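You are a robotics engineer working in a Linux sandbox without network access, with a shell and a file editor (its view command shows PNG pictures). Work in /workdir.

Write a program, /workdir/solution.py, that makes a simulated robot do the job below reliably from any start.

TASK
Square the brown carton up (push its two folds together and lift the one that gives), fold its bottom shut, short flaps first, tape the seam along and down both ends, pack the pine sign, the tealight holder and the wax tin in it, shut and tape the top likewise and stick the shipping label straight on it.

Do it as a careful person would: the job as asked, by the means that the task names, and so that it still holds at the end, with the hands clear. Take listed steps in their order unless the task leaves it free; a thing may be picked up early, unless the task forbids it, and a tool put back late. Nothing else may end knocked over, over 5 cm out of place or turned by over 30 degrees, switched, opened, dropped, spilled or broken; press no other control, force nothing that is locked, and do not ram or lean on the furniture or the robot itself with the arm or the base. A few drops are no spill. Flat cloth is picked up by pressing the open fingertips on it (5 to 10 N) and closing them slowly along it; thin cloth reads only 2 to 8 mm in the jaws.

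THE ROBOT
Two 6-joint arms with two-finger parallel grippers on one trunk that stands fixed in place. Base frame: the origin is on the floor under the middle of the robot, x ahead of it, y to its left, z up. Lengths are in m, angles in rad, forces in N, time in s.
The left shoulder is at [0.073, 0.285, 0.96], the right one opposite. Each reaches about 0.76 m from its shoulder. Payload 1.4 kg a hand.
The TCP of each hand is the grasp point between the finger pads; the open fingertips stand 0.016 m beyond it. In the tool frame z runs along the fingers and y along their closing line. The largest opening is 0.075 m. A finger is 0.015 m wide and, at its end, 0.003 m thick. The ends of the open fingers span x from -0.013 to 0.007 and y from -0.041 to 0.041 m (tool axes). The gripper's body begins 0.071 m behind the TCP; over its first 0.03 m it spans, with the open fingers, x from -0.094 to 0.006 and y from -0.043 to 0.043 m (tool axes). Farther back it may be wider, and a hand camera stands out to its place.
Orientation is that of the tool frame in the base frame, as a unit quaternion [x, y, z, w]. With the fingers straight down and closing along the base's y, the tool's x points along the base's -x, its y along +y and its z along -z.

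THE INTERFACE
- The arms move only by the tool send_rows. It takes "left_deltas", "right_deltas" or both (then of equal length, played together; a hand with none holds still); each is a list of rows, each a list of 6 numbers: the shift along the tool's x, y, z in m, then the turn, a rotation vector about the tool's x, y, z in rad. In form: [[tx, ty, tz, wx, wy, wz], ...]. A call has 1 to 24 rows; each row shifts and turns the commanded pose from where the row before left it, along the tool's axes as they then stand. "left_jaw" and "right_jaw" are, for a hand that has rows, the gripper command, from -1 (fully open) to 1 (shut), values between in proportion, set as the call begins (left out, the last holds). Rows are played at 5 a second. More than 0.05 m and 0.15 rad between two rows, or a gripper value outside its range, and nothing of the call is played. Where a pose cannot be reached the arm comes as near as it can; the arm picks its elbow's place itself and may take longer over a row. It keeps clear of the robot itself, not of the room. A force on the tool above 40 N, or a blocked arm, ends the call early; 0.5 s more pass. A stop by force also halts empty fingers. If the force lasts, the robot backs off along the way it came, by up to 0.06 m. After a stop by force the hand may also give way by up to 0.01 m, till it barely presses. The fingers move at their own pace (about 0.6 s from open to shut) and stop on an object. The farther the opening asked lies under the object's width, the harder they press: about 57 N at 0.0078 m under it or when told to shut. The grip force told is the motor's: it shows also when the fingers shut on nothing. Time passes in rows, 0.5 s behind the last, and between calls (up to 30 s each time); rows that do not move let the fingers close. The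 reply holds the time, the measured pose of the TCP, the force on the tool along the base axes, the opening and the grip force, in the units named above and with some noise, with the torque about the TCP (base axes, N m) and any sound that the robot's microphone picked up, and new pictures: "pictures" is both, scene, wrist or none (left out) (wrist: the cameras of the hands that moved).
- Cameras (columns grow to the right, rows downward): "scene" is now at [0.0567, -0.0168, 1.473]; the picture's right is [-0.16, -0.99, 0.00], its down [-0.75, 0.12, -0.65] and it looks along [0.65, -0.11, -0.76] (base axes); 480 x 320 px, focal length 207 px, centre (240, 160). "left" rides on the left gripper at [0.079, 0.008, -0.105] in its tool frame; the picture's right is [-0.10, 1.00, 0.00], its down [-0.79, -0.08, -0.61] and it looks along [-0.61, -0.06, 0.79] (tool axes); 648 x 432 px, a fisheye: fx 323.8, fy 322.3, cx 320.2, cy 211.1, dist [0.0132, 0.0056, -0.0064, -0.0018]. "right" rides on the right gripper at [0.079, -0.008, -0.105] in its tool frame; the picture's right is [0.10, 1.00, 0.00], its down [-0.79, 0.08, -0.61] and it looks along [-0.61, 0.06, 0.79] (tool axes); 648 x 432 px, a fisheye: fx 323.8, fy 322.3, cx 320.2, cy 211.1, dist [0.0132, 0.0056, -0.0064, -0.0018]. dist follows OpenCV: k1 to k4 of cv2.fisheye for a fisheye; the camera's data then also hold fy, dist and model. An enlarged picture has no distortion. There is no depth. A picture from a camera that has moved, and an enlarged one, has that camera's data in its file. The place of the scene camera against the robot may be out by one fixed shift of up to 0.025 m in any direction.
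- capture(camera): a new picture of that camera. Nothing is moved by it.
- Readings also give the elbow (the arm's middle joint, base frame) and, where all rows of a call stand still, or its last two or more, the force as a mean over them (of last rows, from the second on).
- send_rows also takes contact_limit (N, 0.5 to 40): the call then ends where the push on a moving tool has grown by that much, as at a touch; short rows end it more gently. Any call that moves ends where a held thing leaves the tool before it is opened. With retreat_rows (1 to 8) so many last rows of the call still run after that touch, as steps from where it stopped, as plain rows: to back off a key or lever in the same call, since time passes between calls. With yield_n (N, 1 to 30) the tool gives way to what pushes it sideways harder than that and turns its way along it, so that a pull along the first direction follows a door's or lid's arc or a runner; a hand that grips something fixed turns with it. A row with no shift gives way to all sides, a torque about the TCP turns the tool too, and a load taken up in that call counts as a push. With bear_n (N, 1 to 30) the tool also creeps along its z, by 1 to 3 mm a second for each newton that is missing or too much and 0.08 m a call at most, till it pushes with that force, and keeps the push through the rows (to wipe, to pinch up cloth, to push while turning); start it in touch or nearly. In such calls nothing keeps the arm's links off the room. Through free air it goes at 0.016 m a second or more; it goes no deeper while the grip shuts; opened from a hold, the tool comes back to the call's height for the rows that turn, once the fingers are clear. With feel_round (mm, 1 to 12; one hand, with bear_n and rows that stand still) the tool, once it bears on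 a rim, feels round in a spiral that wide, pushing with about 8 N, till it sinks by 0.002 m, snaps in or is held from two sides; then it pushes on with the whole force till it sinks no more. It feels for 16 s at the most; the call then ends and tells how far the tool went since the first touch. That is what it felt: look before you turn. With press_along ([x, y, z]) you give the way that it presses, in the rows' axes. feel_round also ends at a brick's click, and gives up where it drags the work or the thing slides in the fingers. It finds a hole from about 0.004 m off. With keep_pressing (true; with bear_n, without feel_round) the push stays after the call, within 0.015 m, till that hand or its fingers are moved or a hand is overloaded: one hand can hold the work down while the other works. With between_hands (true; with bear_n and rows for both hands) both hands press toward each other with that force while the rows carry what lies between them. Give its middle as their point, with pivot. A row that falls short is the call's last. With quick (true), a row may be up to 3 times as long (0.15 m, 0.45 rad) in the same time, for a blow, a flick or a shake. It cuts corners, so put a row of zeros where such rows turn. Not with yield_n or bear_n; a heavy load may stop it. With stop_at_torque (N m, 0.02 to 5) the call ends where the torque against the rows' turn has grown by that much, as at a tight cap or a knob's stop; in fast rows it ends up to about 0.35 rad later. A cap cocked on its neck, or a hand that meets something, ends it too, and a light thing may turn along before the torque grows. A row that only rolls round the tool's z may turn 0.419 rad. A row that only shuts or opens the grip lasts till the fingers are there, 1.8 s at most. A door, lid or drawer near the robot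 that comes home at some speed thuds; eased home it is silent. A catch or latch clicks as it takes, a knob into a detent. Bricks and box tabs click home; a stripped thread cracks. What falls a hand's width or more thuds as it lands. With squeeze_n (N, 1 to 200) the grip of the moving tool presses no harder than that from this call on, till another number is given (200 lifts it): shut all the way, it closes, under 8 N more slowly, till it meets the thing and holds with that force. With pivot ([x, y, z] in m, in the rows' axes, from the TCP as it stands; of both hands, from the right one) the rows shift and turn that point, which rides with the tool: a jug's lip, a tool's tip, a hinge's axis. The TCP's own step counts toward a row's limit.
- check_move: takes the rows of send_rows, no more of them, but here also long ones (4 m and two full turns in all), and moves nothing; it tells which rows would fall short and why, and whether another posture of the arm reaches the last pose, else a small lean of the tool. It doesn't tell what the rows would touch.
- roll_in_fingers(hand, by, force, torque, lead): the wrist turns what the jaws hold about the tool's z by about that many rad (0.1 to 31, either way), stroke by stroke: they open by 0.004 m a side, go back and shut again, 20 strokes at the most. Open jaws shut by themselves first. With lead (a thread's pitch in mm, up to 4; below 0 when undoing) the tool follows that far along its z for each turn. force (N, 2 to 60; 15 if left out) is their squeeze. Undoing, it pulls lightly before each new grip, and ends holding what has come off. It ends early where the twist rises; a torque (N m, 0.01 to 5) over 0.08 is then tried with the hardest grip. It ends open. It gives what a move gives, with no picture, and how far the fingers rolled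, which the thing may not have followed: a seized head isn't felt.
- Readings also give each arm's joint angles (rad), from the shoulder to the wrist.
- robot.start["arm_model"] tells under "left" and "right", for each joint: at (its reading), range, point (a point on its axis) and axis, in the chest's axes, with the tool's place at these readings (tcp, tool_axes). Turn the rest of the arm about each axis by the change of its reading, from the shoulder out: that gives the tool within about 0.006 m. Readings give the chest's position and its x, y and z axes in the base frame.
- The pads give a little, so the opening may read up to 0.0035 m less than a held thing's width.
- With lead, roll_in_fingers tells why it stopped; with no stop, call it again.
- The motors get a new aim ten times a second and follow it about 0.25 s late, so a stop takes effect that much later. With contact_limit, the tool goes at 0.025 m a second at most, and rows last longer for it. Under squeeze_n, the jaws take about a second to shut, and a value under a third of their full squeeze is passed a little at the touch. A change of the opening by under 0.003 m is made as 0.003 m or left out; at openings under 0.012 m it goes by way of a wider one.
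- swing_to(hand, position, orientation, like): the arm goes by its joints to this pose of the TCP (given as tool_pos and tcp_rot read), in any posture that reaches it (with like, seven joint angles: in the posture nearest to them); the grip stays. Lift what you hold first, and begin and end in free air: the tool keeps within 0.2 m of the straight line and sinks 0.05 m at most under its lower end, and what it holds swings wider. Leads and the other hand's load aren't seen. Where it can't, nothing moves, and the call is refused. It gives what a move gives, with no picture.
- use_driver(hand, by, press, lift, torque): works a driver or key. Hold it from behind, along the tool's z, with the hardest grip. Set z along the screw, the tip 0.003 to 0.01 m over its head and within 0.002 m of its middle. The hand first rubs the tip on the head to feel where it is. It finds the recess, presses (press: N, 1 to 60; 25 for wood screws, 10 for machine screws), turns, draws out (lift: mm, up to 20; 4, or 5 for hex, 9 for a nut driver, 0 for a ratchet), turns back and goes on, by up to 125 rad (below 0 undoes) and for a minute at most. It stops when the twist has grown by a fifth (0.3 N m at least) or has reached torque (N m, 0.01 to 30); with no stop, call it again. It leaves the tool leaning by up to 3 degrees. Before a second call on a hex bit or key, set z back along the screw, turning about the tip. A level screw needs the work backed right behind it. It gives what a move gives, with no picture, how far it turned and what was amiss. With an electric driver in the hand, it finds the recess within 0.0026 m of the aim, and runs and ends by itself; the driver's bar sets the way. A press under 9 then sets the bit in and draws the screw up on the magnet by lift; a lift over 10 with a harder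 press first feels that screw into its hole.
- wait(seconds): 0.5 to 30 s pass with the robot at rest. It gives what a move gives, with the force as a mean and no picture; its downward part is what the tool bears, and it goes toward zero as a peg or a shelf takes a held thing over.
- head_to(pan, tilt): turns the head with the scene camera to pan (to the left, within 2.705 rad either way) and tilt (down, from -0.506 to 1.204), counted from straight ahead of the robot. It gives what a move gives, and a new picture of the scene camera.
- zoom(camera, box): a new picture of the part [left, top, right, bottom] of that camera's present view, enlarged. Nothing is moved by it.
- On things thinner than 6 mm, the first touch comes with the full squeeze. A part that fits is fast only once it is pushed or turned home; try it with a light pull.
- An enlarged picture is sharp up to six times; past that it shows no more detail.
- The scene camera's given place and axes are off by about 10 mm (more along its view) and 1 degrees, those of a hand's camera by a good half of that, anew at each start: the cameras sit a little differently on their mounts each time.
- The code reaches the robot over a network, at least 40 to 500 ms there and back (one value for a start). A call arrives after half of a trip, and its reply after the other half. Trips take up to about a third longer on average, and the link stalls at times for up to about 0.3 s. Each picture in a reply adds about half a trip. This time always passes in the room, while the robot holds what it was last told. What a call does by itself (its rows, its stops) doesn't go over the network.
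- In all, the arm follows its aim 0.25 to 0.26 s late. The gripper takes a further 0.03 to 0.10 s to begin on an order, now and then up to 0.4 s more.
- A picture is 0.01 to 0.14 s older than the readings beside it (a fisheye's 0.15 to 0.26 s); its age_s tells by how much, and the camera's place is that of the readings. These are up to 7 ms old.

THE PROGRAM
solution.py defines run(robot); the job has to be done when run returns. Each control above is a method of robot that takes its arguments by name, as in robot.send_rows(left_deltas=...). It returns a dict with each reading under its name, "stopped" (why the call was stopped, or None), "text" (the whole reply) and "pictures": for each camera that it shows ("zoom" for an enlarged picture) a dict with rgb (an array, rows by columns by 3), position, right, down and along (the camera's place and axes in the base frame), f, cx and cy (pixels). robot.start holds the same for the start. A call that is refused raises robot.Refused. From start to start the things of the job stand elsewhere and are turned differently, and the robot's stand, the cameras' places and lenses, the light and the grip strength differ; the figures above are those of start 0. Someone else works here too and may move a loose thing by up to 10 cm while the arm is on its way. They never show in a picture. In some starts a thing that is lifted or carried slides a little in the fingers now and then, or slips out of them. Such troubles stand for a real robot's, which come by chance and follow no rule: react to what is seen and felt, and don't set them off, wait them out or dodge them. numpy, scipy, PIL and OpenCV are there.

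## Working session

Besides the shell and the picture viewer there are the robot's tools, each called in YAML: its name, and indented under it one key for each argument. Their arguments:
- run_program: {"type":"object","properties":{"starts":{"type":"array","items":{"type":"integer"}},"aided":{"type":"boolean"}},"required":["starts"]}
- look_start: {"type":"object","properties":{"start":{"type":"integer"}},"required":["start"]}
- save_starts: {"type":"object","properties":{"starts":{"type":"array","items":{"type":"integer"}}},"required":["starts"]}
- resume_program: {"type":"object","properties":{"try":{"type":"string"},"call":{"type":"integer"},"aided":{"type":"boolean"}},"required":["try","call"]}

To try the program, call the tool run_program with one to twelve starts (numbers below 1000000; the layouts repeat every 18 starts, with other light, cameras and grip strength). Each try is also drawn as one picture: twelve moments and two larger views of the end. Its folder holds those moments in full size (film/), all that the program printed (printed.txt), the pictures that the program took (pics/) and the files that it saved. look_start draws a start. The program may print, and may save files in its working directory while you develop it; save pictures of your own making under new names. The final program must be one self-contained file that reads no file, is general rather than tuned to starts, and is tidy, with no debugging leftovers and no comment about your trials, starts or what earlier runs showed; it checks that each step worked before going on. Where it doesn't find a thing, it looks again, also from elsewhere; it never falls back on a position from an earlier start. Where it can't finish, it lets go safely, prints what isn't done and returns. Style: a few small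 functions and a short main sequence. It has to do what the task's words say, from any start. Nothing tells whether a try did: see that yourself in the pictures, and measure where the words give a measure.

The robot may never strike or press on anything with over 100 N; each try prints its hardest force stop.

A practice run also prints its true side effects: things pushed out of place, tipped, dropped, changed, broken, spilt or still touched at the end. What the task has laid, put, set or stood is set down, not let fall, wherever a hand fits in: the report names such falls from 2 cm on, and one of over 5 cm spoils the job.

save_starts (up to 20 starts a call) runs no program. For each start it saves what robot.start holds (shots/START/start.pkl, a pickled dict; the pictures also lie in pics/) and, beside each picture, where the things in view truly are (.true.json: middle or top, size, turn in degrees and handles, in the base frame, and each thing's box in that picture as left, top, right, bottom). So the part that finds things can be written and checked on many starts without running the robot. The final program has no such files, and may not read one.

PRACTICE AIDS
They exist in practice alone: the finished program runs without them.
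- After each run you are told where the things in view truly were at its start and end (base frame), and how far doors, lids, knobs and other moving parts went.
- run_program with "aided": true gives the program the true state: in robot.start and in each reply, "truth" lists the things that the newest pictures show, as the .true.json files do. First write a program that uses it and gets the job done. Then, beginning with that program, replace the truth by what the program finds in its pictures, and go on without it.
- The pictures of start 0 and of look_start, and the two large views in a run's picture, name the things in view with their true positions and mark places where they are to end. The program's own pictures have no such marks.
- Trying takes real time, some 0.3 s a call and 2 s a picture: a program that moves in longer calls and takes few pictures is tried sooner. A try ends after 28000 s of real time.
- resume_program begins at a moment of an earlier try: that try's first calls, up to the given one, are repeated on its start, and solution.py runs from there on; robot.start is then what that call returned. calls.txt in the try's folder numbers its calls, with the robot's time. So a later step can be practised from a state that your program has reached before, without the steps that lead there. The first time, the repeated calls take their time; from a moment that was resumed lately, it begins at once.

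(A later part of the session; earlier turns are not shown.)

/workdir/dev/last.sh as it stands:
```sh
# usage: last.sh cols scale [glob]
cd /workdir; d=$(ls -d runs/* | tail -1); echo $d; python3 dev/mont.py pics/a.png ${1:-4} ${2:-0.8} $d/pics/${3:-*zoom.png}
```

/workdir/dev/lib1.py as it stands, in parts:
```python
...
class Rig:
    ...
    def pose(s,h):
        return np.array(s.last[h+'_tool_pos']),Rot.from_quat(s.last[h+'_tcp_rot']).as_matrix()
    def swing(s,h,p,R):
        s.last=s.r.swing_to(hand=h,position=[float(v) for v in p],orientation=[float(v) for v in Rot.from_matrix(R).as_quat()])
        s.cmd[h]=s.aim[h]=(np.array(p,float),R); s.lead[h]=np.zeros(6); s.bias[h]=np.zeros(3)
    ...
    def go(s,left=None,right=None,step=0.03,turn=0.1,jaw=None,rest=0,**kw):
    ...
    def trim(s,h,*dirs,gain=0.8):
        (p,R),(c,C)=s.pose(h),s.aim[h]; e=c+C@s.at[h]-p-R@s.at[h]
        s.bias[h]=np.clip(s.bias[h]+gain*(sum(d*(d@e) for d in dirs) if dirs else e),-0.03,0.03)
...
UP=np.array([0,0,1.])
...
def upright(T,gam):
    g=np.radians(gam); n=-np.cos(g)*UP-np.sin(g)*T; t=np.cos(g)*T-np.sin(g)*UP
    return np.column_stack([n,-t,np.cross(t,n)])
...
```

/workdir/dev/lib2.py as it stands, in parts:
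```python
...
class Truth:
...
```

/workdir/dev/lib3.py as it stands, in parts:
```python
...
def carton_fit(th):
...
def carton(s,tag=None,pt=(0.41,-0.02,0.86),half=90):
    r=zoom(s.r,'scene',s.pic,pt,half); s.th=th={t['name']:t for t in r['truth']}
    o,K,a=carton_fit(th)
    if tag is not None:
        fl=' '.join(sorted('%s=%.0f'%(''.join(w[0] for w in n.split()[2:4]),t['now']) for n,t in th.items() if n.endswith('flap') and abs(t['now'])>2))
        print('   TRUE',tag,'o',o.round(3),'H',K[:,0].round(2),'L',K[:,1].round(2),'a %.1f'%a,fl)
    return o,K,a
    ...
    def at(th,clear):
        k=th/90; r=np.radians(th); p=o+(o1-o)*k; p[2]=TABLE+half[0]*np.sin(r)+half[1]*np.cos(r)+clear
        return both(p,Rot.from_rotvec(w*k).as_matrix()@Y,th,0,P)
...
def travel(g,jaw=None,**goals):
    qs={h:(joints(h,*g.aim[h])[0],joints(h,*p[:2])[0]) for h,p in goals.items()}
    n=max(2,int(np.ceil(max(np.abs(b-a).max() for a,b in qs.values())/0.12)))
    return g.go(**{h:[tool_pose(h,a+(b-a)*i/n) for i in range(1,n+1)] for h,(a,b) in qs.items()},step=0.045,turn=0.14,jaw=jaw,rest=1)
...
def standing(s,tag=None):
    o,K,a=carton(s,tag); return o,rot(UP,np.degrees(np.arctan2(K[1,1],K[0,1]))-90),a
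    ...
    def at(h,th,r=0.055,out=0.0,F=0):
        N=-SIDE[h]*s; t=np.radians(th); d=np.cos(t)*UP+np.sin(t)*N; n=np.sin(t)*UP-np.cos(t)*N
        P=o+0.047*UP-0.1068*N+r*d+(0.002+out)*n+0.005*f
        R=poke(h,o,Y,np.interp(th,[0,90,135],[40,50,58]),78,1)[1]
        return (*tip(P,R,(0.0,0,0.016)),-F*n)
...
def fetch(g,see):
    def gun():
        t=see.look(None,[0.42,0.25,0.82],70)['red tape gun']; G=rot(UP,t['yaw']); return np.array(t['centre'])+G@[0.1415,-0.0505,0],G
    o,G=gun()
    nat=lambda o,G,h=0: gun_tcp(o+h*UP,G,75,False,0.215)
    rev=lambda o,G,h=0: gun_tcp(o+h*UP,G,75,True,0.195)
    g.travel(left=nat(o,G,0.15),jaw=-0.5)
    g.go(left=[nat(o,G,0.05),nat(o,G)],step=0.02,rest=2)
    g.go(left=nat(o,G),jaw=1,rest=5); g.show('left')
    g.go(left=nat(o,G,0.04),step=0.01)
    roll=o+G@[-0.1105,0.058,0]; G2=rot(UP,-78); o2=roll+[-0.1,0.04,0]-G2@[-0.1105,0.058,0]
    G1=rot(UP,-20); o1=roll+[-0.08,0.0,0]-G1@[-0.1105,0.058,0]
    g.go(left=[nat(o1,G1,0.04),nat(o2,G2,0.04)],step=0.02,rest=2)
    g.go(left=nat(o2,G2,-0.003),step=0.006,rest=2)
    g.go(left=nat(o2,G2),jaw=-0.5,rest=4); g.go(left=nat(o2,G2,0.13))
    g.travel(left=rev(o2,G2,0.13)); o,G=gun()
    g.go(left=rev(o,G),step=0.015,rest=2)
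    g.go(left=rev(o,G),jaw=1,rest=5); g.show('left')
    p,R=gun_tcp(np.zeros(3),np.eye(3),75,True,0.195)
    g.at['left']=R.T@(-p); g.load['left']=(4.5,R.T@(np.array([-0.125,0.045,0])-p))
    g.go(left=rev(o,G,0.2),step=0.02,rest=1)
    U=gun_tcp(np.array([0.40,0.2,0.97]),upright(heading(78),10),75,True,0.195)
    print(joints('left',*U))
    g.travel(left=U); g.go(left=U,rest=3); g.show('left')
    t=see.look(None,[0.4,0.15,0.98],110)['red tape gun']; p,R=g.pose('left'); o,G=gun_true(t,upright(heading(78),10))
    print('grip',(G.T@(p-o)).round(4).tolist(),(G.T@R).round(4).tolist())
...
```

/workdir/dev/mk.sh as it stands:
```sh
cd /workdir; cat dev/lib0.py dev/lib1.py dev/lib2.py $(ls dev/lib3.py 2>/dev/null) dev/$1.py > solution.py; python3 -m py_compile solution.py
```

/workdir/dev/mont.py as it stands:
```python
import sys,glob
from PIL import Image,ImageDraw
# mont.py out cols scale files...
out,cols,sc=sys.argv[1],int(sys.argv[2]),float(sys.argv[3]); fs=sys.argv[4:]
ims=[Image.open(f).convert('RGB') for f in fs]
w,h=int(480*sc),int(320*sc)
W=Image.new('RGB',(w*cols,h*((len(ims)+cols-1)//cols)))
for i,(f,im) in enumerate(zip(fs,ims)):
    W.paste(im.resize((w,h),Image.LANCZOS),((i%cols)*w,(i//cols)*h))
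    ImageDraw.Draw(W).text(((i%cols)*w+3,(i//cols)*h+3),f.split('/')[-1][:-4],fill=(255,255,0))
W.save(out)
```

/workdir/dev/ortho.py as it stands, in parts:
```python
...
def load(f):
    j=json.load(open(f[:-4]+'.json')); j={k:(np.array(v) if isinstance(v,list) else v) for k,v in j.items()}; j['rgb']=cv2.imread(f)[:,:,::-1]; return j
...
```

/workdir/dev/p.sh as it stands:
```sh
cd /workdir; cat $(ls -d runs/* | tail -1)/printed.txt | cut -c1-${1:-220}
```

```bash
cd /workdir; sh dev/p.sh 130 | head -42; tail -3 runs/053_start1/calls.txt
```

```text
   TRUE start o [0.402 0.001 0.866] H [-0. -0. -1.] L [ 0.07  1.   -0.  ] a 87.5 lb=101 rb=102
 r t 288.0 pos [ 0.476 -0.053  0.976] err [ 1 -4  1] [ 0.  -0.1 -0.1] F [ 1 -1  4] gap 0.0484
   TRUE pinched o [0.401 0.004 0.867] H [-0.01 -0.   -1.  ] L [ 0.1   0.99 -0.  ] a 87.4 lb=99 rb=100
 r t 290.0 pos [ 0.477 -0.053  0.976] err [ 1 -4  1] [ 0.  -0.1 -0.3] F [ 0 -2  4] gap 0.0026
   TRUE 15 o [0.399 0.004 0.867] H [ 0.  0. -1.] L [0.1  0.99 0.  ] a 87.3 bb=13 lb=96 rb=98
 r t 291.4 pos [ 0.46  -0.052  0.972] err [-1 -5 -1] [-0.5  0.8 -0.4] F [ 7  1 10] gap 0.0026
   TRUE 30 o [0.4   0.003 0.867] H [ 0.    0.01 -1.  ] L [0.1  0.99 0.01] a 87.5 bb=28 lb=94 rb=97
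 r t 292.9 pos [ 0.446 -0.052  0.966] err [-1 -5 -2] [-0.7  0.7 -0.7] F [4 2 9] gap 0.0026
   TRUE 45 o [0.4   0.002 0.867] H [ 0.    0.01 -1.  ] L [0.09 1.   0.01] a 87.5 bb=44 bt=3 lb=94 rb=97
 r t 294.3 pos [ 0.434 -0.051  0.956] err [-1 -5 -3] [-1.2  0.2 -0.2] F [4 2 8] gap 0.0026
   TRUE back o [0.402 0.005 0.866] H [-0. -0. -1.] L [ 0.1  1.  -0. ] a 87.5 bb=25 bt=3 lb=94 rb=97
   TRUE 15 o [0.404 0.004 0.867] H [-0.    0.01 -1.  ] L [0.11 0.99 0.01] a 87.9 bb=26 bt=3 fb=11 lb=94 rb=97
 l t 297.4 pos [0.33  0.02  0.986] err [-2  2 -2] [0.6 1.2 0. ] F [-12   4  -2] gap 0.0
 r t 297.4 pos [ 0.451 -0.05   0.967] err [ 0 -3 -3] [-0.9  0.1  0. ] F [-2  0  3] gap 0.0026
STOP stopped in row 4 (right hand): the arm was blocked; the commanded pose is now the measured
   TRUE 30 o [0.407 0.003 0.866] H [-0. -0. -1.] L [ 0.12  0.99 -0.  ] a 87.7 bb=26 fb=25 lb=94 rb=97
 l t 299.4 pos [0.343 0.017 0.981] err [0 0 0] [0. 0. 0.] F [-2  0  2] gap 0.0
 r t 299.4 pos [ 0.455 -0.052  0.969] err [0 0 0] [0. 0. 0.] F [ 1  0 -1] gap 0.0026
   TRUE 45 o [0.407 0.003 0.866] H [-0. -0. -1.] L [ 0.12  0.99 -0.  ] a 87.3 bb=26 fb=37 lb=94 rb=97
 l t 300.8 pos [0.355 0.018 0.974] err [-9 -4  0] [ 0.4  2.9 -1.2] F [-13   1   1] gap 0.0
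 r t 300.8 pos [ 0.453 -0.052  0.967] err [ 1 -4 -3] [-1.2 -0.3 -0.5] F [10  1  4] gap 0.0026
   TRUE 60 o [0.407 0.003 0.866] H [-0.  0. -1.] L [0.13 0.99 0.  ] a 87.5 bb=26 fb=58 lb=94 rb=97
 l t 302.2 pos [0.376 0.03  0.967] err [-1  2  5] [ 0.2  2.1 -0.4] F [-10   3   2] gap 0.0
 r t 302.2 pos [ 0.453 -0.052  0.967] err [ 2 -4 -2] [-1.2 -0.5 -0.6] F [8 0 5] gap 0.0026
   TRUE 75 o [0.407 0.003 0.866] H [-0.  0. -1.] L [0.13 0.99 0.  ] a 87.5 bb=26 fb=77 lb=94 rb=97
 l t 303.7 pos [0.391 0.038 0.952] err [7 4 6] [ 1.1 -0.3  1. ] F [-9  1  2] gap 0.0
 r t 303.7 pos [ 0.454 -0.052  0.968] err [ 3 -5 -2] [-1.2 -0.4 -0.6] F [4 0 4] gap 0.0026
   TRUE 90 o [0.407 0.003 0.866] H [-0.  0. -1.] L [0.13 0.99 0.  ] a 87.6 bb=25 fb=90 lb=94 rb=97
 l t 305.1 pos [0.389 0.039 0.937] err [1 5 7] [ 1.1 -0.2  0.7] F [-6  1  6] gap 0.0
 r t 305.1 pos [ 0.454 -0.052  0.968] err [ 3 -5 -2] [-1.  -0.3 -0.8] F [5 1 6] gap 0.0026
   TRUE far 55 o [0.4   0.002 0.866] H [-0.  0. -1.] L [ 0.1  1.  -0. ] a 87.5 bb=54 fb=90 ft=3 lb=94 rb=97
   TRUE let go o [0.401 0.002 0.866] H [-0.  0. -1.] L [0.1  0.99 0.  ] a 88.0 bb=25 fb=90 lb=94 rb=97
   TRUE 45 o [0.393 0.002 0.866] H [ 0.  0. -1.] L [0.11 0.99 0.  ] a 88.0 bb=36 fb=90 ft=6 lb=94 rb=97
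 r t 314.9 pos [ 0.436 -0.054  0.973] err [ 3 -1 -2] [ 0.1 -0.2  0.6] F [10  0  4] gap 0.0
   TRUE 60 o [0.39  0.002 0.866] H [ 0. -0. -1.] L [ 0.12  0.99 -0.  ] a 88.1 bb=46 fb=90 ft=8 lb=94 rb=97
 r t 316.4 pos [ 0.426 -0.053  0.967] err [ 5 -1  5] [ 0.4 -1.1  0.3] F [10  1  5] gap 0.0
   TRUE 75 o [0.39  0.002 0.866] H [ 0. -0. -1.] L [ 0.12  0.99 -0.  ] a 88.1 bb=61 fb=90 ft=8 lb=94 rb=97
 r t 317.8 pos [ 0.418 -0.052  0.956] err [ 4 -1 10] [ 0.7 -1.9  0.4] F [9 0 8] gap 0.0
   TRUE 90 o [0.394 0.002 0.866] H [-0. -0. -1.] L [ 0.12  0.99 -0.  ] a 88.2 bb=91 fb=90 ft=5 lb=94 rb=97
 r t 319.3 pos [ 0.407 -0.054  0.93 ] err [-4 -3  0] [-0.5  0.1  0.1] F [ 2 -2 11] gap 0.0
   TRUE a o [0.391 0.002 0.866] H [ 0. -0. -1.] L [ 0.12  0.99 -0.  ] a 88.1 bb=91 fb=90 ft=8 lb=94 rb=97
 r t 320.6 pos [ 0.402 -0.049  0.93 ] err [ 2 -1 -2] [-0.4 -0.7  0.5] F [-5 -3  6] gap 0.0
246 333.6 s zoom
247 335.2 s send_rows
248 335.3 s zoom
```

```bash
cd /workdir; python3 - <<'EOF'
s=open('dev/lib3.py').read()
s=s.replace("    o,G=gun()\n    nat=","    G=np.eye(3); o=np.array([0.434,0.267,0.784])+[0.1415,-0.0505,0]\n    nat=")
s=s.replace("g.travel(left=rev(o2,G2,0.13)); o,G=gun()","g.travel(left=rev(o2,G2,0.13)); o,G=o2,G2")
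open('dev/lib3.py','w').write(s)
EOF
cat > dev/e25.py <<'EOF'
def run(robot):
    g=Rig(robot); see=Truth(robot)
    g.swing('left',*g.pose('left'))
    fetch(g,see); see.carton('end')
    robot.capture(camera='right'); robot.capture(camera='scene')
EOF
sh dev/mk.sh e25
```

```text
(no output)
```

resume_program:
  try: "053_start1"
  call: 247
  aided: true

```text
start 1: the program ran to its end; ended at 377 s after 21 calls; force stops 0; side effects: tape gun is still touched; order carton back bottom is still touched; order carton front bottom is still touched; picture: runs/054_start1/film.png
truly, at the start (base frame, m): pine sign middle [0.591, -0.479, 0.764], turned -143.0 degrees; brown carton inside top [0.385, 0.045, 0.818], turned -90.0 degrees; tealight holder middle [0.481, -0.409, 0.775], turned -149.0 degrees; wax tin middle [0.562, -0.354, 0.769], turned -145.0 degrees; shipping label middle [0.505, 0.407, 0.83], turned -90.0 degrees; brown carton left bottom flap middle [0.345, 0.075, 0.748], turned to 0.0 degrees (shut 90.0, open 0.0); brown carton front bottom flap middle [0.341, 0.045, 0.742], turned to 0.0 degrees (shut 90.0, open 0.0); brown carton left wall middle [0.43, 0.075, 0.748], turned to 2.0 degrees (shut 90.0, open 0.0); red tape gun middle [0.434, 0.267, 0.784], turned 0.0 degrees; brown carton left top flap middle [0.515, 0.075, 0.748], turned to 0.0 degrees (shut 90.0, open 0.0); brown carton back bottom flap middle [0.341, -0.105, 0.751], turned to 0.0 degrees (shut 90.0, open 0.0); brown carton front top flap middle [0.519, 0.045, 0.742], turned to 0.0 degrees (shut 90.0, open 0.0); brown carton back wall middle [0.43, -0.105, 0.751], turned to 178.0 degrees (shut 90.0, open 0.0); brown carton right bottom flap middle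 [0.345, -0.135, 0.744], turned to -0.0 degrees (shut 90.0, open 0.0); black work board middle [0.44, 0.335, 0.747], turned -90.0 degrees; brown carton right wall middle [0.43, -0.135, 0.744], turned to 2.0 degrees (shut 90.0, open 0.0)
truly, at the end (base frame, m): brown carton middle [0.317, 0.011, 0.867], turned -96.0 degrees; brown carton inside top [0.393, 0.003, 0.912], turned -96.0 degrees; tealight holder middle [0.481, -0.409, 0.775], turned -149.0 degrees; wax tin middle [0.562, -0.354, 0.769], turned -145.0 degrees; shipping label middle [0.505, 0.407, 0.83], turned -90.0 degrees; brown carton right bottom flap middle [0.387, -0.07, 0.909], turned to 97.2 degrees (shut 90.0, open 0.0); brown carton right wall middle [0.381, -0.107, 0.866], turned to 87.4 degrees (shut 90.0, open 0.0); red tape gun middle [0.395, 0.176, 1.108], turned -104.0 degrees; brown carton front bottom flap middle [0.354, 0.007, 0.918], turned to 89.9 degrees (shut 90.0, open 0.0); brown carton back bottom flap middle [0.43, -0.008, 0.917], turned to 90.5 degrees (shut 90.0, open 0.0); brown carton back wall middle [0.469, -0.012, 0.867], turned to 92.6 degrees (shut 90.0, open 0.0); brown carton left bottom flap middle [0.398, 0.068, 0.912], turned to 94.0 degrees (shut 90.0, open 0.0); brown carton right top flap middle [0.381, -0.106, 0.781], turned to -0.0 degrees (shut 90.0, open 0.0); brown carton front top flap middle [0.32, 0.011, 0.778], turned to 4.3 degrees (shut 90.0, open 0.0); brown carton back top flap middle [0.468, -0.011, 0.778], turned to 0.5 degrees (shut 90.0, open 0.0); brown carton left wall middle [0.404, 0.106, 0.868], turned to 87.4 degrees (shut 90.0, open 0.0)
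truly, parts that move: brown carton left bottom flap turns from 90 (shut) to 0 (open) degrees: 0 at the start, 0 to 101.4 on the way, 94 at the end; brown carton front bottom flap turns from 90 (shut) to 0 (open) degrees: 0 at the start, 0 to 90.5 on the way, 89.9 at the end; brown carton left wall turns from 90 (shut) to 0 (open) degrees: 2 at the start, 2 to 88.1 on the way, 87.4 at the end; brown carton left top flap turns from 90 (shut) to 0 (open) degrees: 0 at the start, 0 to 1.2 on the way, 1.1 at the end; brown carton back bottom flap turns from 90 (shut) to 0 (open) degrees: 0 at the start, 0 to 90.6 on the way, 90.5 at the end; brown carton front top flap turns from 90 (shut) to 0 (open) degrees: 0 at the start, -0.4 to 8.1 on the way, 4.3 at the end; brown carton back wall turns from 90 (shut) to 0 (open) degrees: 178 at the start, 91.9 to 178 on the way, 92.6 at the end; brown carton right bottom flap turns from 90 (shut) to 0 (open) degrees: -0 at the start, -0 to 101.9 on the way, 97.2 at the end
 l t 345.5 pos [0.359 0.25  0.781] err [-2  0 -1] [-0.   0.1  0.1] F [1 0 5] gap 0.0218
 l t 368.0 pos [0.318 0.393 0.779] err [-6  1 -3] [ 0.7  1.  -0. ] F [-1  0  6] gap 0.0218
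(array([-0.2651, -0.4933,  1.9903,  0.3315,  0.0089, -0.1829]), np.float64(1.042746307584956))
 l t 376.6 pos [0.402 0.2   1.17 ] err [ 0 -1  3] [-0.1 -0.7  0.3] F [5 1 2] gap 0.0218
grip [-0.207, 0.0361, -0.0012] [[0.9703, 0.0142, 0.2416], [0.0174, -0.9998, -0.0108], [0.2414, 0.0147, -0.9703]]
   TRUE end o [ 0.393 -0.     0.867] H [ 0.    0.01 -1.  ] L [0.11 0.99 0.01] a 87.5 bb=90 fb=90 ft=4 lb=94 rb=97
```

```bash
cd /workdir; tail -5 runs/054_start1/calls.txt; sh dev/last.sh 2 1.2 '*.png'
```

```text
264 376.6 s send_rows
265 376.6 s zoom
266 376.7 s zoom
267 376.8 s capture
268 376.9 s capture
runs/054_start1
```

View /workdir/pics/a.png

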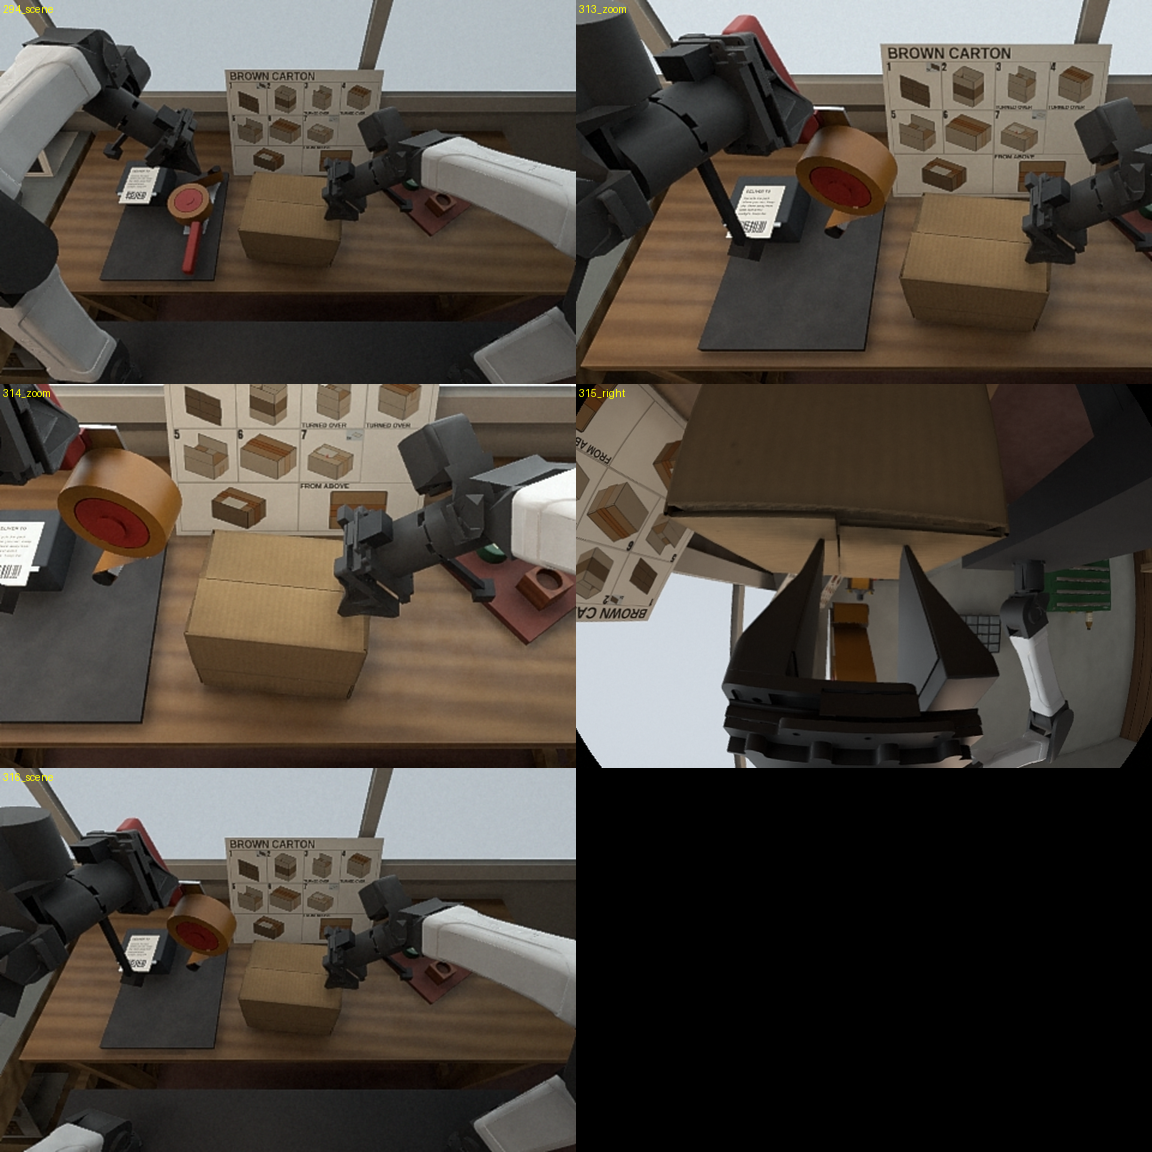

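```bash
cd /workdir; cat > dev/e26.py <<'EOF'
def run(robot):
    g=Rig(robot); see=Truth(robot)
    grip=[np.array([-0.207, 0.0361, -0.0012]),Rot.from_matrix([[0.9703, 0.0142, 0.2416], [0.0174, -0.9998, -0.0108], [0.2414, 0.0147, -0.9703]]).as_matrix()]
    g.at['left']=grip[1].T@(-grip[0]); g.load['left']=(4.5,grip[1].T@(np.array([-0.125,0.045,0])-grip[0]))
    g.swing('left',*g.pose('left'))
    o,Y,a=see.standing('start'); T=Y[:,1]; top=o+0.053*UP
    def U(ds,dz,gam,F=(0,0)):
        G=upright(T,gam); return top+ds*T+dz*UP+G@grip[0],G@grip[1],F[0]*T+F[1]*UP
    def look(tag):
        p,R=g.pose('left'); ro=p+R@g.at['left']-top
        th=see.look(None,top+0.06*T+0.02*UP,50); K=carton_fit(th)
        print(tag,'roller s %.3f z %.3f f %.3f'%(ro@T,ro[2],ro@Y[:,0]),'F',np.round(g.last['left_force']),'carton',K[0].round(3),[n for n in th if 'carton' not in n])
    g.go(left=U(0.03,0.05,25),rest=2); g.trim('left'); g.go(left=U(0.0,0.025,25),step=0.01,rest=2); g.trim('left'); look('over')
    g.go(left=[U(0,0.008,25),U(0,0.012,25,(0,-8))],step=0.005,rest=3); look('down')
    for ds in (0.03,0.06,0.095):
        g.go(left=U(ds,0.012,25+ds*200,(0,-8)),step=0.006,rest=1,pictures='wrist'); look(ds)
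EOF
sh dev/mk.sh e26
```

```text
(no output)
```

resume_program:
  try: "054_start1"
  call: 264
  aided: true

```text
start 1: the program ran to its end; ended at 393 s after 14 calls; force stops 0; side effects: tape gun is still touched; order carton back bottom is still touched; order carton front bottom is still touched; picture: runs/055_start1/film.png
truly, at the start (base frame, m): pine sign middle [0.591, -0.479, 0.764], turned -143.0 degrees; brown carton inside top [0.385, 0.045, 0.818], turned -90.0 degrees; tealight holder middle [0.481, -0.409, 0.775], turned -149.0 degrees; wax tin middle [0.562, -0.354, 0.769], turned -145.0 degrees; shipping label middle [0.505, 0.407, 0.83], turned -90.0 degrees; brown carton left bottom flap middle [0.345, 0.075, 0.748], turned to 0.0 degrees (shut 90.0, open 0.0); brown carton front bottom flap middle [0.341, 0.045, 0.742], turned to 0.0 degrees (shut 90.0, open 0.0); brown carton left wall middle [0.43, 0.075, 0.748], turned to 2.0 degrees (shut 90.0, open 0.0); red tape gun middle [0.434, 0.267, 0.784], turned 0.0 degrees; brown carton left top flap middle [0.515, 0.075, 0.748], turned to 0.0 degrees (shut 90.0, open 0.0); brown carton back bottom flap middle [0.341, -0.105, 0.751], turned to 0.0 degrees (shut 90.0, open 0.0); brown carton front top flap middle [0.519, 0.045, 0.742], turned to 0.0 degrees (shut 90.0, open 0.0); brown carton back wall middle [0.43, -0.105, 0.751], turned to 178.0 degrees (shut 90.0, open 0.0); brown carton right bottom flap middle [0.345, -0.135, 0.744], turned to -0.0 degrees (shut 90.0, open 0.0); black work board middle [0.44, 0.335, 0.747], turned -90.0 degrees; brown carton right wall middle [0.43, -0.135, 0.744], turned to 2.0 degrees (shut 90.0, open 0.0)
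truly, at the end (base frame, m): brown carton middle [0.316, 0.012, 0.866], turned -96.0 degrees; brown carton inside top [0.392, 0.003, 0.911], turned -96.0 degrees; tealight holder middle [0.481, -0.409, 0.775], turned -149.0 degrees; wax tin middle [0.562, -0.354, 0.769], turned -145.0 degrees; shipping label middle [0.505, 0.407, 0.83], turned -90.0 degrees; brown carton right bottom flap middle [0.386, -0.069, 0.908], turned to 97.2 degrees (shut 90.0, open 0.0); brown carton right wall middle [0.381, -0.106, 0.866], turned to 87.4 degrees (shut 90.0, open 0.0); red tape gun middle [0.408, 0.159, 1.067], turned -96.0 degrees; brown carton front bottom flap middle [0.354, 0.007, 0.917], turned to 90.4 degrees (shut 90.0, open 0.0); brown carton back bottom flap middle [0.43, -0.007, 0.917], turned to 90.5 degrees (shut 90.0, open 0.0); brown carton back wall middle [0.468, -0.012, 0.866], turned to 92.6 degrees (shut 90.0, open 0.0); brown carton left bottom flap middle [0.398, 0.069, 0.91], turned to 94.0 degrees (shut 90.0, open 0.0); brown carton right top flap middle [0.38, -0.106, 0.781], turned to -0.0 degrees (shut 90.0, open 0.0); brown carton front top flap middle [0.319, 0.011, 0.778], turned to 4.5 degrees (shut 90.0, open 0.0); brown carton back top flap middle [0.468, -0.012, 0.778], turned to 0.1 degrees (shut 90.0, open 0.0); brown carton left wall middle [0.404, 0.106, 0.866], turned to 87.4 degrees (shut 90.0, open 0.0)
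truly, parts that move: brown carton left bottom flap turns from 90 (shut) to 0 (open) degrees: 0 at the start, 0 to 94.1 on the way, 94 at the end; brown carton front bottom flap turns from 90 (shut) to 0 (open) degrees: 0 at the start, 0 to 90.4 on the way, 90.4 at the end; brown carton left wall turns from 90 (shut) to 0 (open) degrees: 2 at the start, 2 to 87.4 on the way, 87.4 at the end; brown carton left top flap turns from 90 (shut) to 0 (open) degrees: 0 at the start, 0 to 1.1 on the way, 1.1 at the end; brown carton back bottom flap turns from 90 (shut) to 0 (open) degrees: 0 at the start, 0 to 90.5 on the way, 90.5 at the end; brown carton front top flap turns from 90 (shut) to 0 (open) degrees: 0 at the start, 0 to 4.5 on the way, 4.5 at the end; brown carton back wall turns from 90 (shut) to 0 (open) degrees: 178 at the start, 92.6 to 178 on the way, 92.6 at the end; brown carton right bottom flap turns from 90 (shut) to 0 (open) degrees: -0 at the start, -0 to 97.2 on the way, 97.2 at the end
   TRUE start o [ 0.393 -0.001  0.867] H [ 0.    0.01 -1.  ] L [0.11 0.99 0.01] a 87.5 bb=90 fb=90 ft=4 lb=94 rb=97
over roller s -0.001 z 0.033 f 0.002 F [ 0.  1. -1.] carton [ 0.393 -0.001  0.867] ['pine sign', 'tealight holder', 'wax tin', 'shipping label', 'red tape gun']
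TEXT ['heard: rip']
down roller s 0.002 z 0.010 f -0.001 F [ 0.  2. -1.] carton [ 0.392 -0.     0.867] ['pine sign', 'tealight holder', 'wax tin', 'shipping label', 'red tape gun']
TEXT ['heard: rip']
0.03 roller s 0.025 z 0.010 f -0.002 F [ 4. -5.  8.] carton [ 0.392 -0.     0.866] ['tealight holder', 'wax tin', 'shipping label', 'red tape gun']
TEXT ['heard: rip, rip']
0.06 roller s 0.056 z 0.010 f -0.002 F [ 4. -4.  7.] carton [ 0.392 -0.     0.866] ['tealight holder', 'wax tin', 'shipping label', 'red tape gun']
TEXT ['heard: rip, rip']
0.095 roller s 0.093 z 0.008 f -0.004 F [ 2. -2.  8.] carton [ 0.392 -0.     0.866] ['tealight holder', 'wax tin', 'shipping label', 'red tape gun']
```

```bash
cd /workdir; tail -5 runs/055_start1/calls.txt; sh dev/last.sh 3 0.9 '*[mt].png'
```

```text
274 387.6 s zoom
275 390.2 s send_rows
276 390.3 s zoom
277 393.1 s send_rows
278 393.2 s zoom
runs/055_start1
```

View /workdir/pics/a.png

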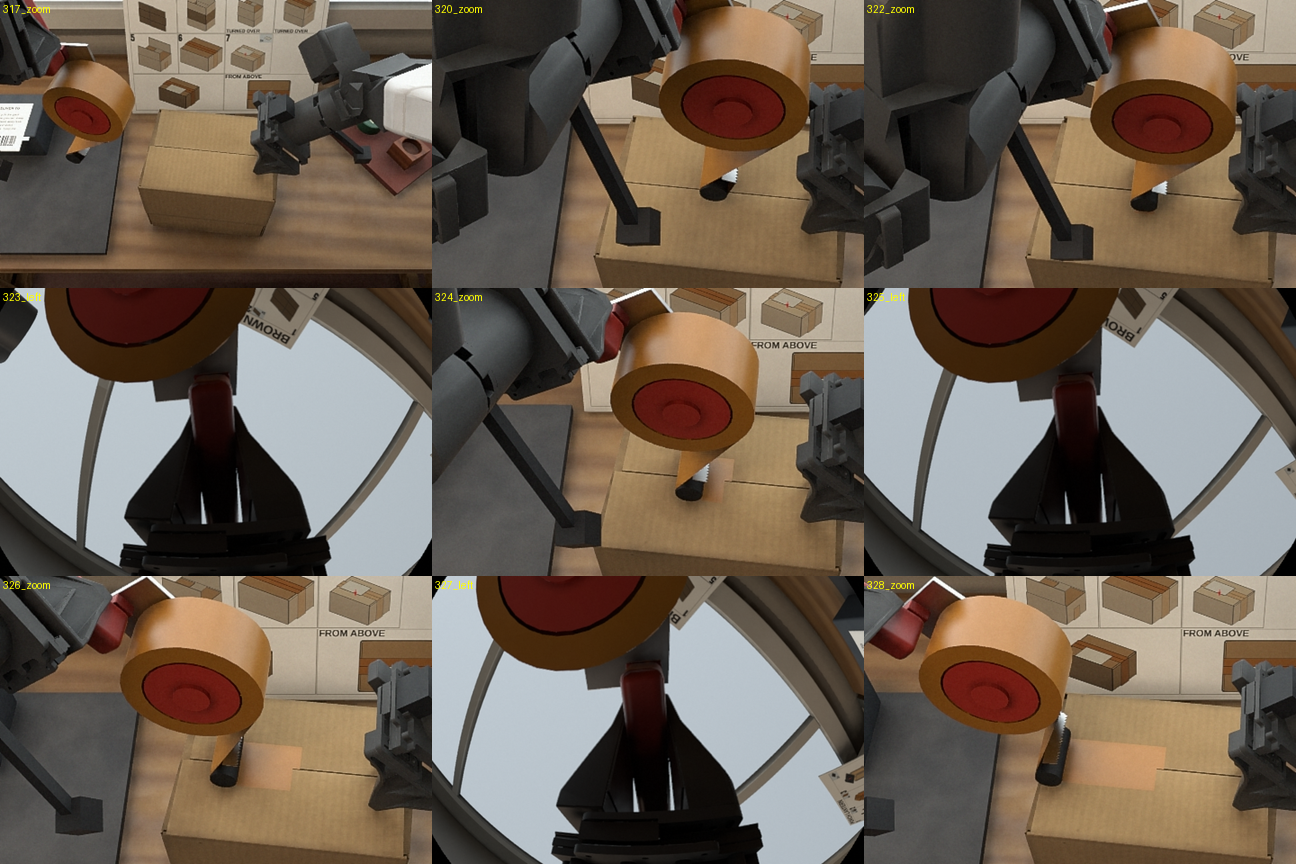

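```bash
cd /workdir; python3 - <<'EOF'
s=open('dev/e26.py').read()
a=s.index("    g.go(left=U(0.03,0.05,25)")
open('dev/tp.py','w').write(s[:a]+"""    g.go(left=U(0.03,0.05,25),rest=2); g.trim('left'); g.go(left=U(0.0,0.025,25),step=0.01,rest=2); g.trim('left')
    g.go(left=[U(0,0.008,25),U(0,0.012,25,(0,-6))],step=0.005,rest=1)
""")
open('dev/e26.py','w').write(open('dev/tp.py').read()+"""    g.go(left=U(0.10,0.012,50,(0,-6)),step=0.01,rest=1); look('edge')
    g.go(left=[U(0.108+0.012*np.sin(a),0.012*np.cos(a),50+a*8,(-3*np.sin(a),-5*np.cos(a))) for a in (0.3,0.7,1.1,1.57)],step=0.005,rest=1); look('round')
    g.go(left=U(0.12,-0.025,63,(-3,-2)),step=0.006,rest=1); look('wall')
    g.go(left=U(0.12,-0.055,63,(-3,-2)),step=0.006,rest=1); look('wall')
    for gam in (52,42,32,22):
        g.go(left=U(0.12,-0.055,gam,(-3,0)),step=0.012,rest=1); look(gam)
    g.go(left=U(0.16,-0.03,25),step=0.008,rest=1); look('away')
    g.go(left=U(0.2,0.05,15),step=0.015,rest=1); look('away')
""")
EOF
sh dev/mk.sh e26
```

```text
(no output)
```

resume_program:
  try: "054_start1"
  call: 264
  aided: true

```text
start 1: the program ran to its end; ended at 408 s after 26 calls; force stops 0; side effects: tape gun is still touched; order carton back bottom is still touched; order carton front bottom is still touched; picture: runs/056_start1/film.png
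truly, at the start (base frame, m): pine sign middle [0.591, -0.479, 0.764], turned -143.0 degrees; brown carton inside top [0.385, 0.045, 0.818], turned -90.0 degrees; tealight holder middle [0.481, -0.409, 0.775], turned -149.0 degrees; wax tin middle [0.562, -0.354, 0.769], turned -145.0 degrees; shipping label middle [0.505, 0.407, 0.83], turned -90.0 degrees; brown carton left bottom flap middle [0.345, 0.075, 0.748], turned to 0.0 degrees (shut 90.0, open 0.0); brown carton front bottom flap middle [0.341, 0.045, 0.742], turned to 0.0 degrees (shut 90.0, open 0.0); brown carton left wall middle [0.43, 0.075, 0.748], turned to 2.0 degrees (shut 90.0, open 0.0); red tape gun middle [0.434, 0.267, 0.784], turned 0.0 degrees; brown carton left top flap middle [0.515, 0.075, 0.748], turned to 0.0 degrees (shut 90.0, open 0.0); brown carton back bottom flap middle [0.341, -0.105, 0.751], turned to 0.0 degrees (shut 90.0, open 0.0); brown carton front top flap middle [0.519, 0.045, 0.742], turned to 0.0 degrees (shut 90.0, open 0.0); brown carton back wall middle [0.43, -0.105, 0.751], turned to 178.0 degrees (shut 90.0, open 0.0); brown carton right bottom flap middle [0.345, -0.135, 0.744], turned to -0.0 degrees (shut 90.0, open 0.0); black work board middle [0.44, 0.335, 0.747], turned -90.0 degrees; brown carton right wall middle [0.43, -0.135, 0.744], turned to 2.0 degrees (shut 90.0, open 0.0)
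truly, at the end (base frame, m): brown carton middle [0.317, 0.011, 0.866], turned -96.0 degrees; pine sign middle [0.591, -0.479, 0.764], turned -143.0 degrees; brown carton inside top [0.393, 0.003, 0.911], turned -96.0 degrees; tealight holder middle [0.481, -0.409, 0.775], turned -149.0 degrees; wax tin middle [0.562, -0.354, 0.769], turned -145.0 degrees; shipping label middle [0.505, 0.407, 0.83], turned -90.0 degrees; brown carton right bottom flap middle [0.386, -0.069, 0.908], turned to 97.2 degrees (shut 90.0, open 0.0); brown carton right wall middle [0.381, -0.107, 0.866], turned to 87.4 degrees (shut 90.0, open 0.0); red tape gun middle [0.414, 0.187, 1.118], turned -95.0 degrees; brown carton front bottom flap middle [0.354, 0.007, 0.917], turned to 90.4 degrees (shut 90.0, open 0.0); brown carton back bottom flap middle [0.43, -0.008, 0.917], turned to 90.5 degrees (shut 90.0, open 0.0); brown carton back wall middle [0.468, -0.012, 0.866], turned to 92.6 degrees (shut 90.0, open 0.0); brown carton left bottom flap middle [0.398, 0.068, 0.911], turned to 94.0 degrees (shut 90.0, open 0.0); brown carton right top flap middle [0.381, -0.106, 0.781], turned to -0.0 degrees (shut 90.0, open 0.0); brown carton front top flap middle [0.319, 0.011, 0.778], turned to 4.1 degrees (shut 90.0, open 0.0); brown carton back top flap middle [0.468, -0.012, 0.778], turned to 0.3 degrees (shut 90.0, open 0.0)
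truly, parts that move: brown carton left bottom flap turns from 90 (shut) to 0 (open) degrees: 0 at the start, 0 to 94 on the way, 94 at the end; brown carton front bottom flap turns from 90 (shut) to 0 (open) degrees: 0 at the start, 0 to 90.4 on the way, 90.4 at the end; brown carton left wall turns from 90 (shut) to 0 (open) degrees: 2 at the start, 2 to 2 on the way, 2 at the end; brown carton left top flap turns from 90 (shut) to 0 (open) degrees: 0 at the start, 0 to 0 on the way, 0 at the end; brown carton back bottom flap turns from 90 (shut) to 0 (open) degrees: 0 at the start, 0 to 90.5 on the way, 90.5 at the end; brown carton front top flap turns from 90 (shut) to 0 (open) degrees: 0 at the start, 0 to 4.4 on the way, 4.1 at the end; brown carton back wall turns from 90 (shut) to 0 (open) degrees: 178 at the start, 92.6 to 178 on the way, 92.6 at the end; brown carton right bottom flap turns from 90 (shut) to 0 (open) degrees: -0 at the start, -0 to 97.2 on the way, 97.2 at the end
   TRUE start o [ 0.393 -0.001  0.867] H [ 0.    0.01 -1.  ] L [0.11 0.99 0.01] a 87.5 bb=90 fb=90 ft=4 lb=94 rb=97
TEXT ['heard: rip']
TEXT ['heard: rip, rip, rip']
edge roller s 0.100 z 0.007 f 0.000 F [ 1. -3.  6.] carton [ 0.392 -0.     0.866] ['pine sign', 'tealight holder', 'wax tin', 'shipping label', 'red tape gun']
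round roller s 0.103 z 0.007 f -0.016 F [ 0. -1.  2.] carton [ 0.392 -0.     0.866] ['pine sign', 'tealight holder', 'wax tin', 'shipping label', 'red tape gun']
wall roller s 0.095 z 0.005 f -0.014 F [-1. -0.  6.] carton [ 0.392 -0.     0.866] ['pine sign', 'tealight holder', 'wax tin', 'shipping label', 'red tape gun']
wall roller s 0.087 z 0.001 f -0.010 F [-0. -0. 10.] carton [ 0.392 -0.     0.866] ['pine sign', 'tealight holder', 'wax tin', 'shipping label', 'red tape gun']
TEXT ['heard: rip']
52 roller s 0.077 z 0.006 f -0.005 F [-0.  1. -3.] carton [ 0.392 -0.     0.866] ['pine sign', 'tealight holder', 'wax tin', 'shipping label', 'red tape gun']
42 roller s 0.071 z 0.008 f 0.005 F [ 1.  2. -3.] carton [ 0.392 -0.     0.866] ['pine sign', 'tealight holder', 'wax tin', 'shipping label', 'red tape gun']
TEXT ['heard: rip']
32 roller s 0.065 z 0.011 f 0.019 F [ 1.  1. -4.] carton [ 0.392 -0.     0.866] ['pine sign', 'tealight holder', 'wax tin', 'shipping label', 'red tape gun']
22 roller s 0.056 z 0.012 f 0.029 F [-5.  3. -4.] carton [ 0.392 -0.     0.866] ['pine sign', 'tealight holder', 'wax tin', 'shipping label', 'red tape gun']
away roller s 0.161 z -0.032 f 0.002 F [ 2. -2. -8.] carton [ 0.392 -0.     0.866] ['pine sign', 'tealight holder', 'wax tin', 'shipping label', 'red tape gun']
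TEXT ['heard: snap']
away roller s 0.200 z 0.048 f 0.003 F [ -4.   4. -11.] carton [ 0.392 -0.     0.866] ['pine sign', 'tealight holder', 'wax tin', 'shipping label', 'red tape gun']
```

```bash
cd /workdir; sh dev/last.sh 4 0.7 '*[m].png'
```

```text
runs/056_start1
```

View /workdir/pics/a.png

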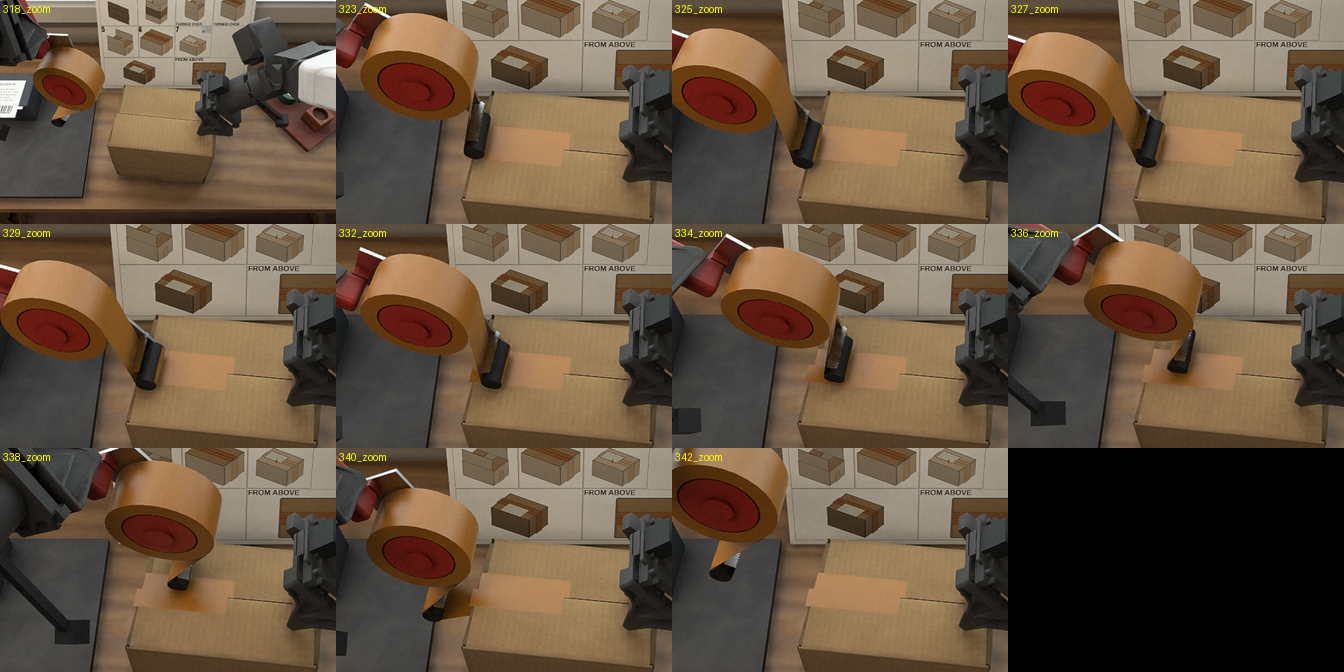

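```bash
cd /workdir; python3 - <<'EOF'
open('dev/e26.py','w').write(open('dev/tp.py').read()+"""    g.go(left=U(0.09,0.012,50,(2,-5)),step=0.01,rest=1); look('edge'); g.trim('left',T,Y[:,0])
    g.go(left=[U(0.108+0.012*np.sin(a),0.012*np.cos(a),50+a*8,(2*np.cos(a),-4*np.cos(a)-2*np.sin(a))) for a in (0.0,0.5,1.0,1.57)],step=0.005,rest=1); look('round')
    g.go(left=U(0.12,-0.015,63,(0,-2)),step=0.006,rest=1); look('wall')
    g.go(left=U(0.12,-0.03,63,(-3,-2)),step=0.006,rest=1); look('wall'); g.trim('left',UP,Y[:,0])
    g.go(left=U(0.12,-0.055,63,(-3,-2)),step=0.006,rest=1); look('wall')
    for gam in (52,42,32,22):
        g.go(left=U(0.12,-0.055,gam,(-3,0)),step=0.012,rest=1); look(gam)
    g.go(left=U(0.16,-0.03,25),step=0.008,rest=1); look('away')
    g.go(left=U(0.2,0.05,15),step=0.015,rest=1,pictures='wrist'); look('away')
    robot.capture(camera='scene')
""")
EOF
sh dev/mk.sh e26
```

```text
(no output)
```

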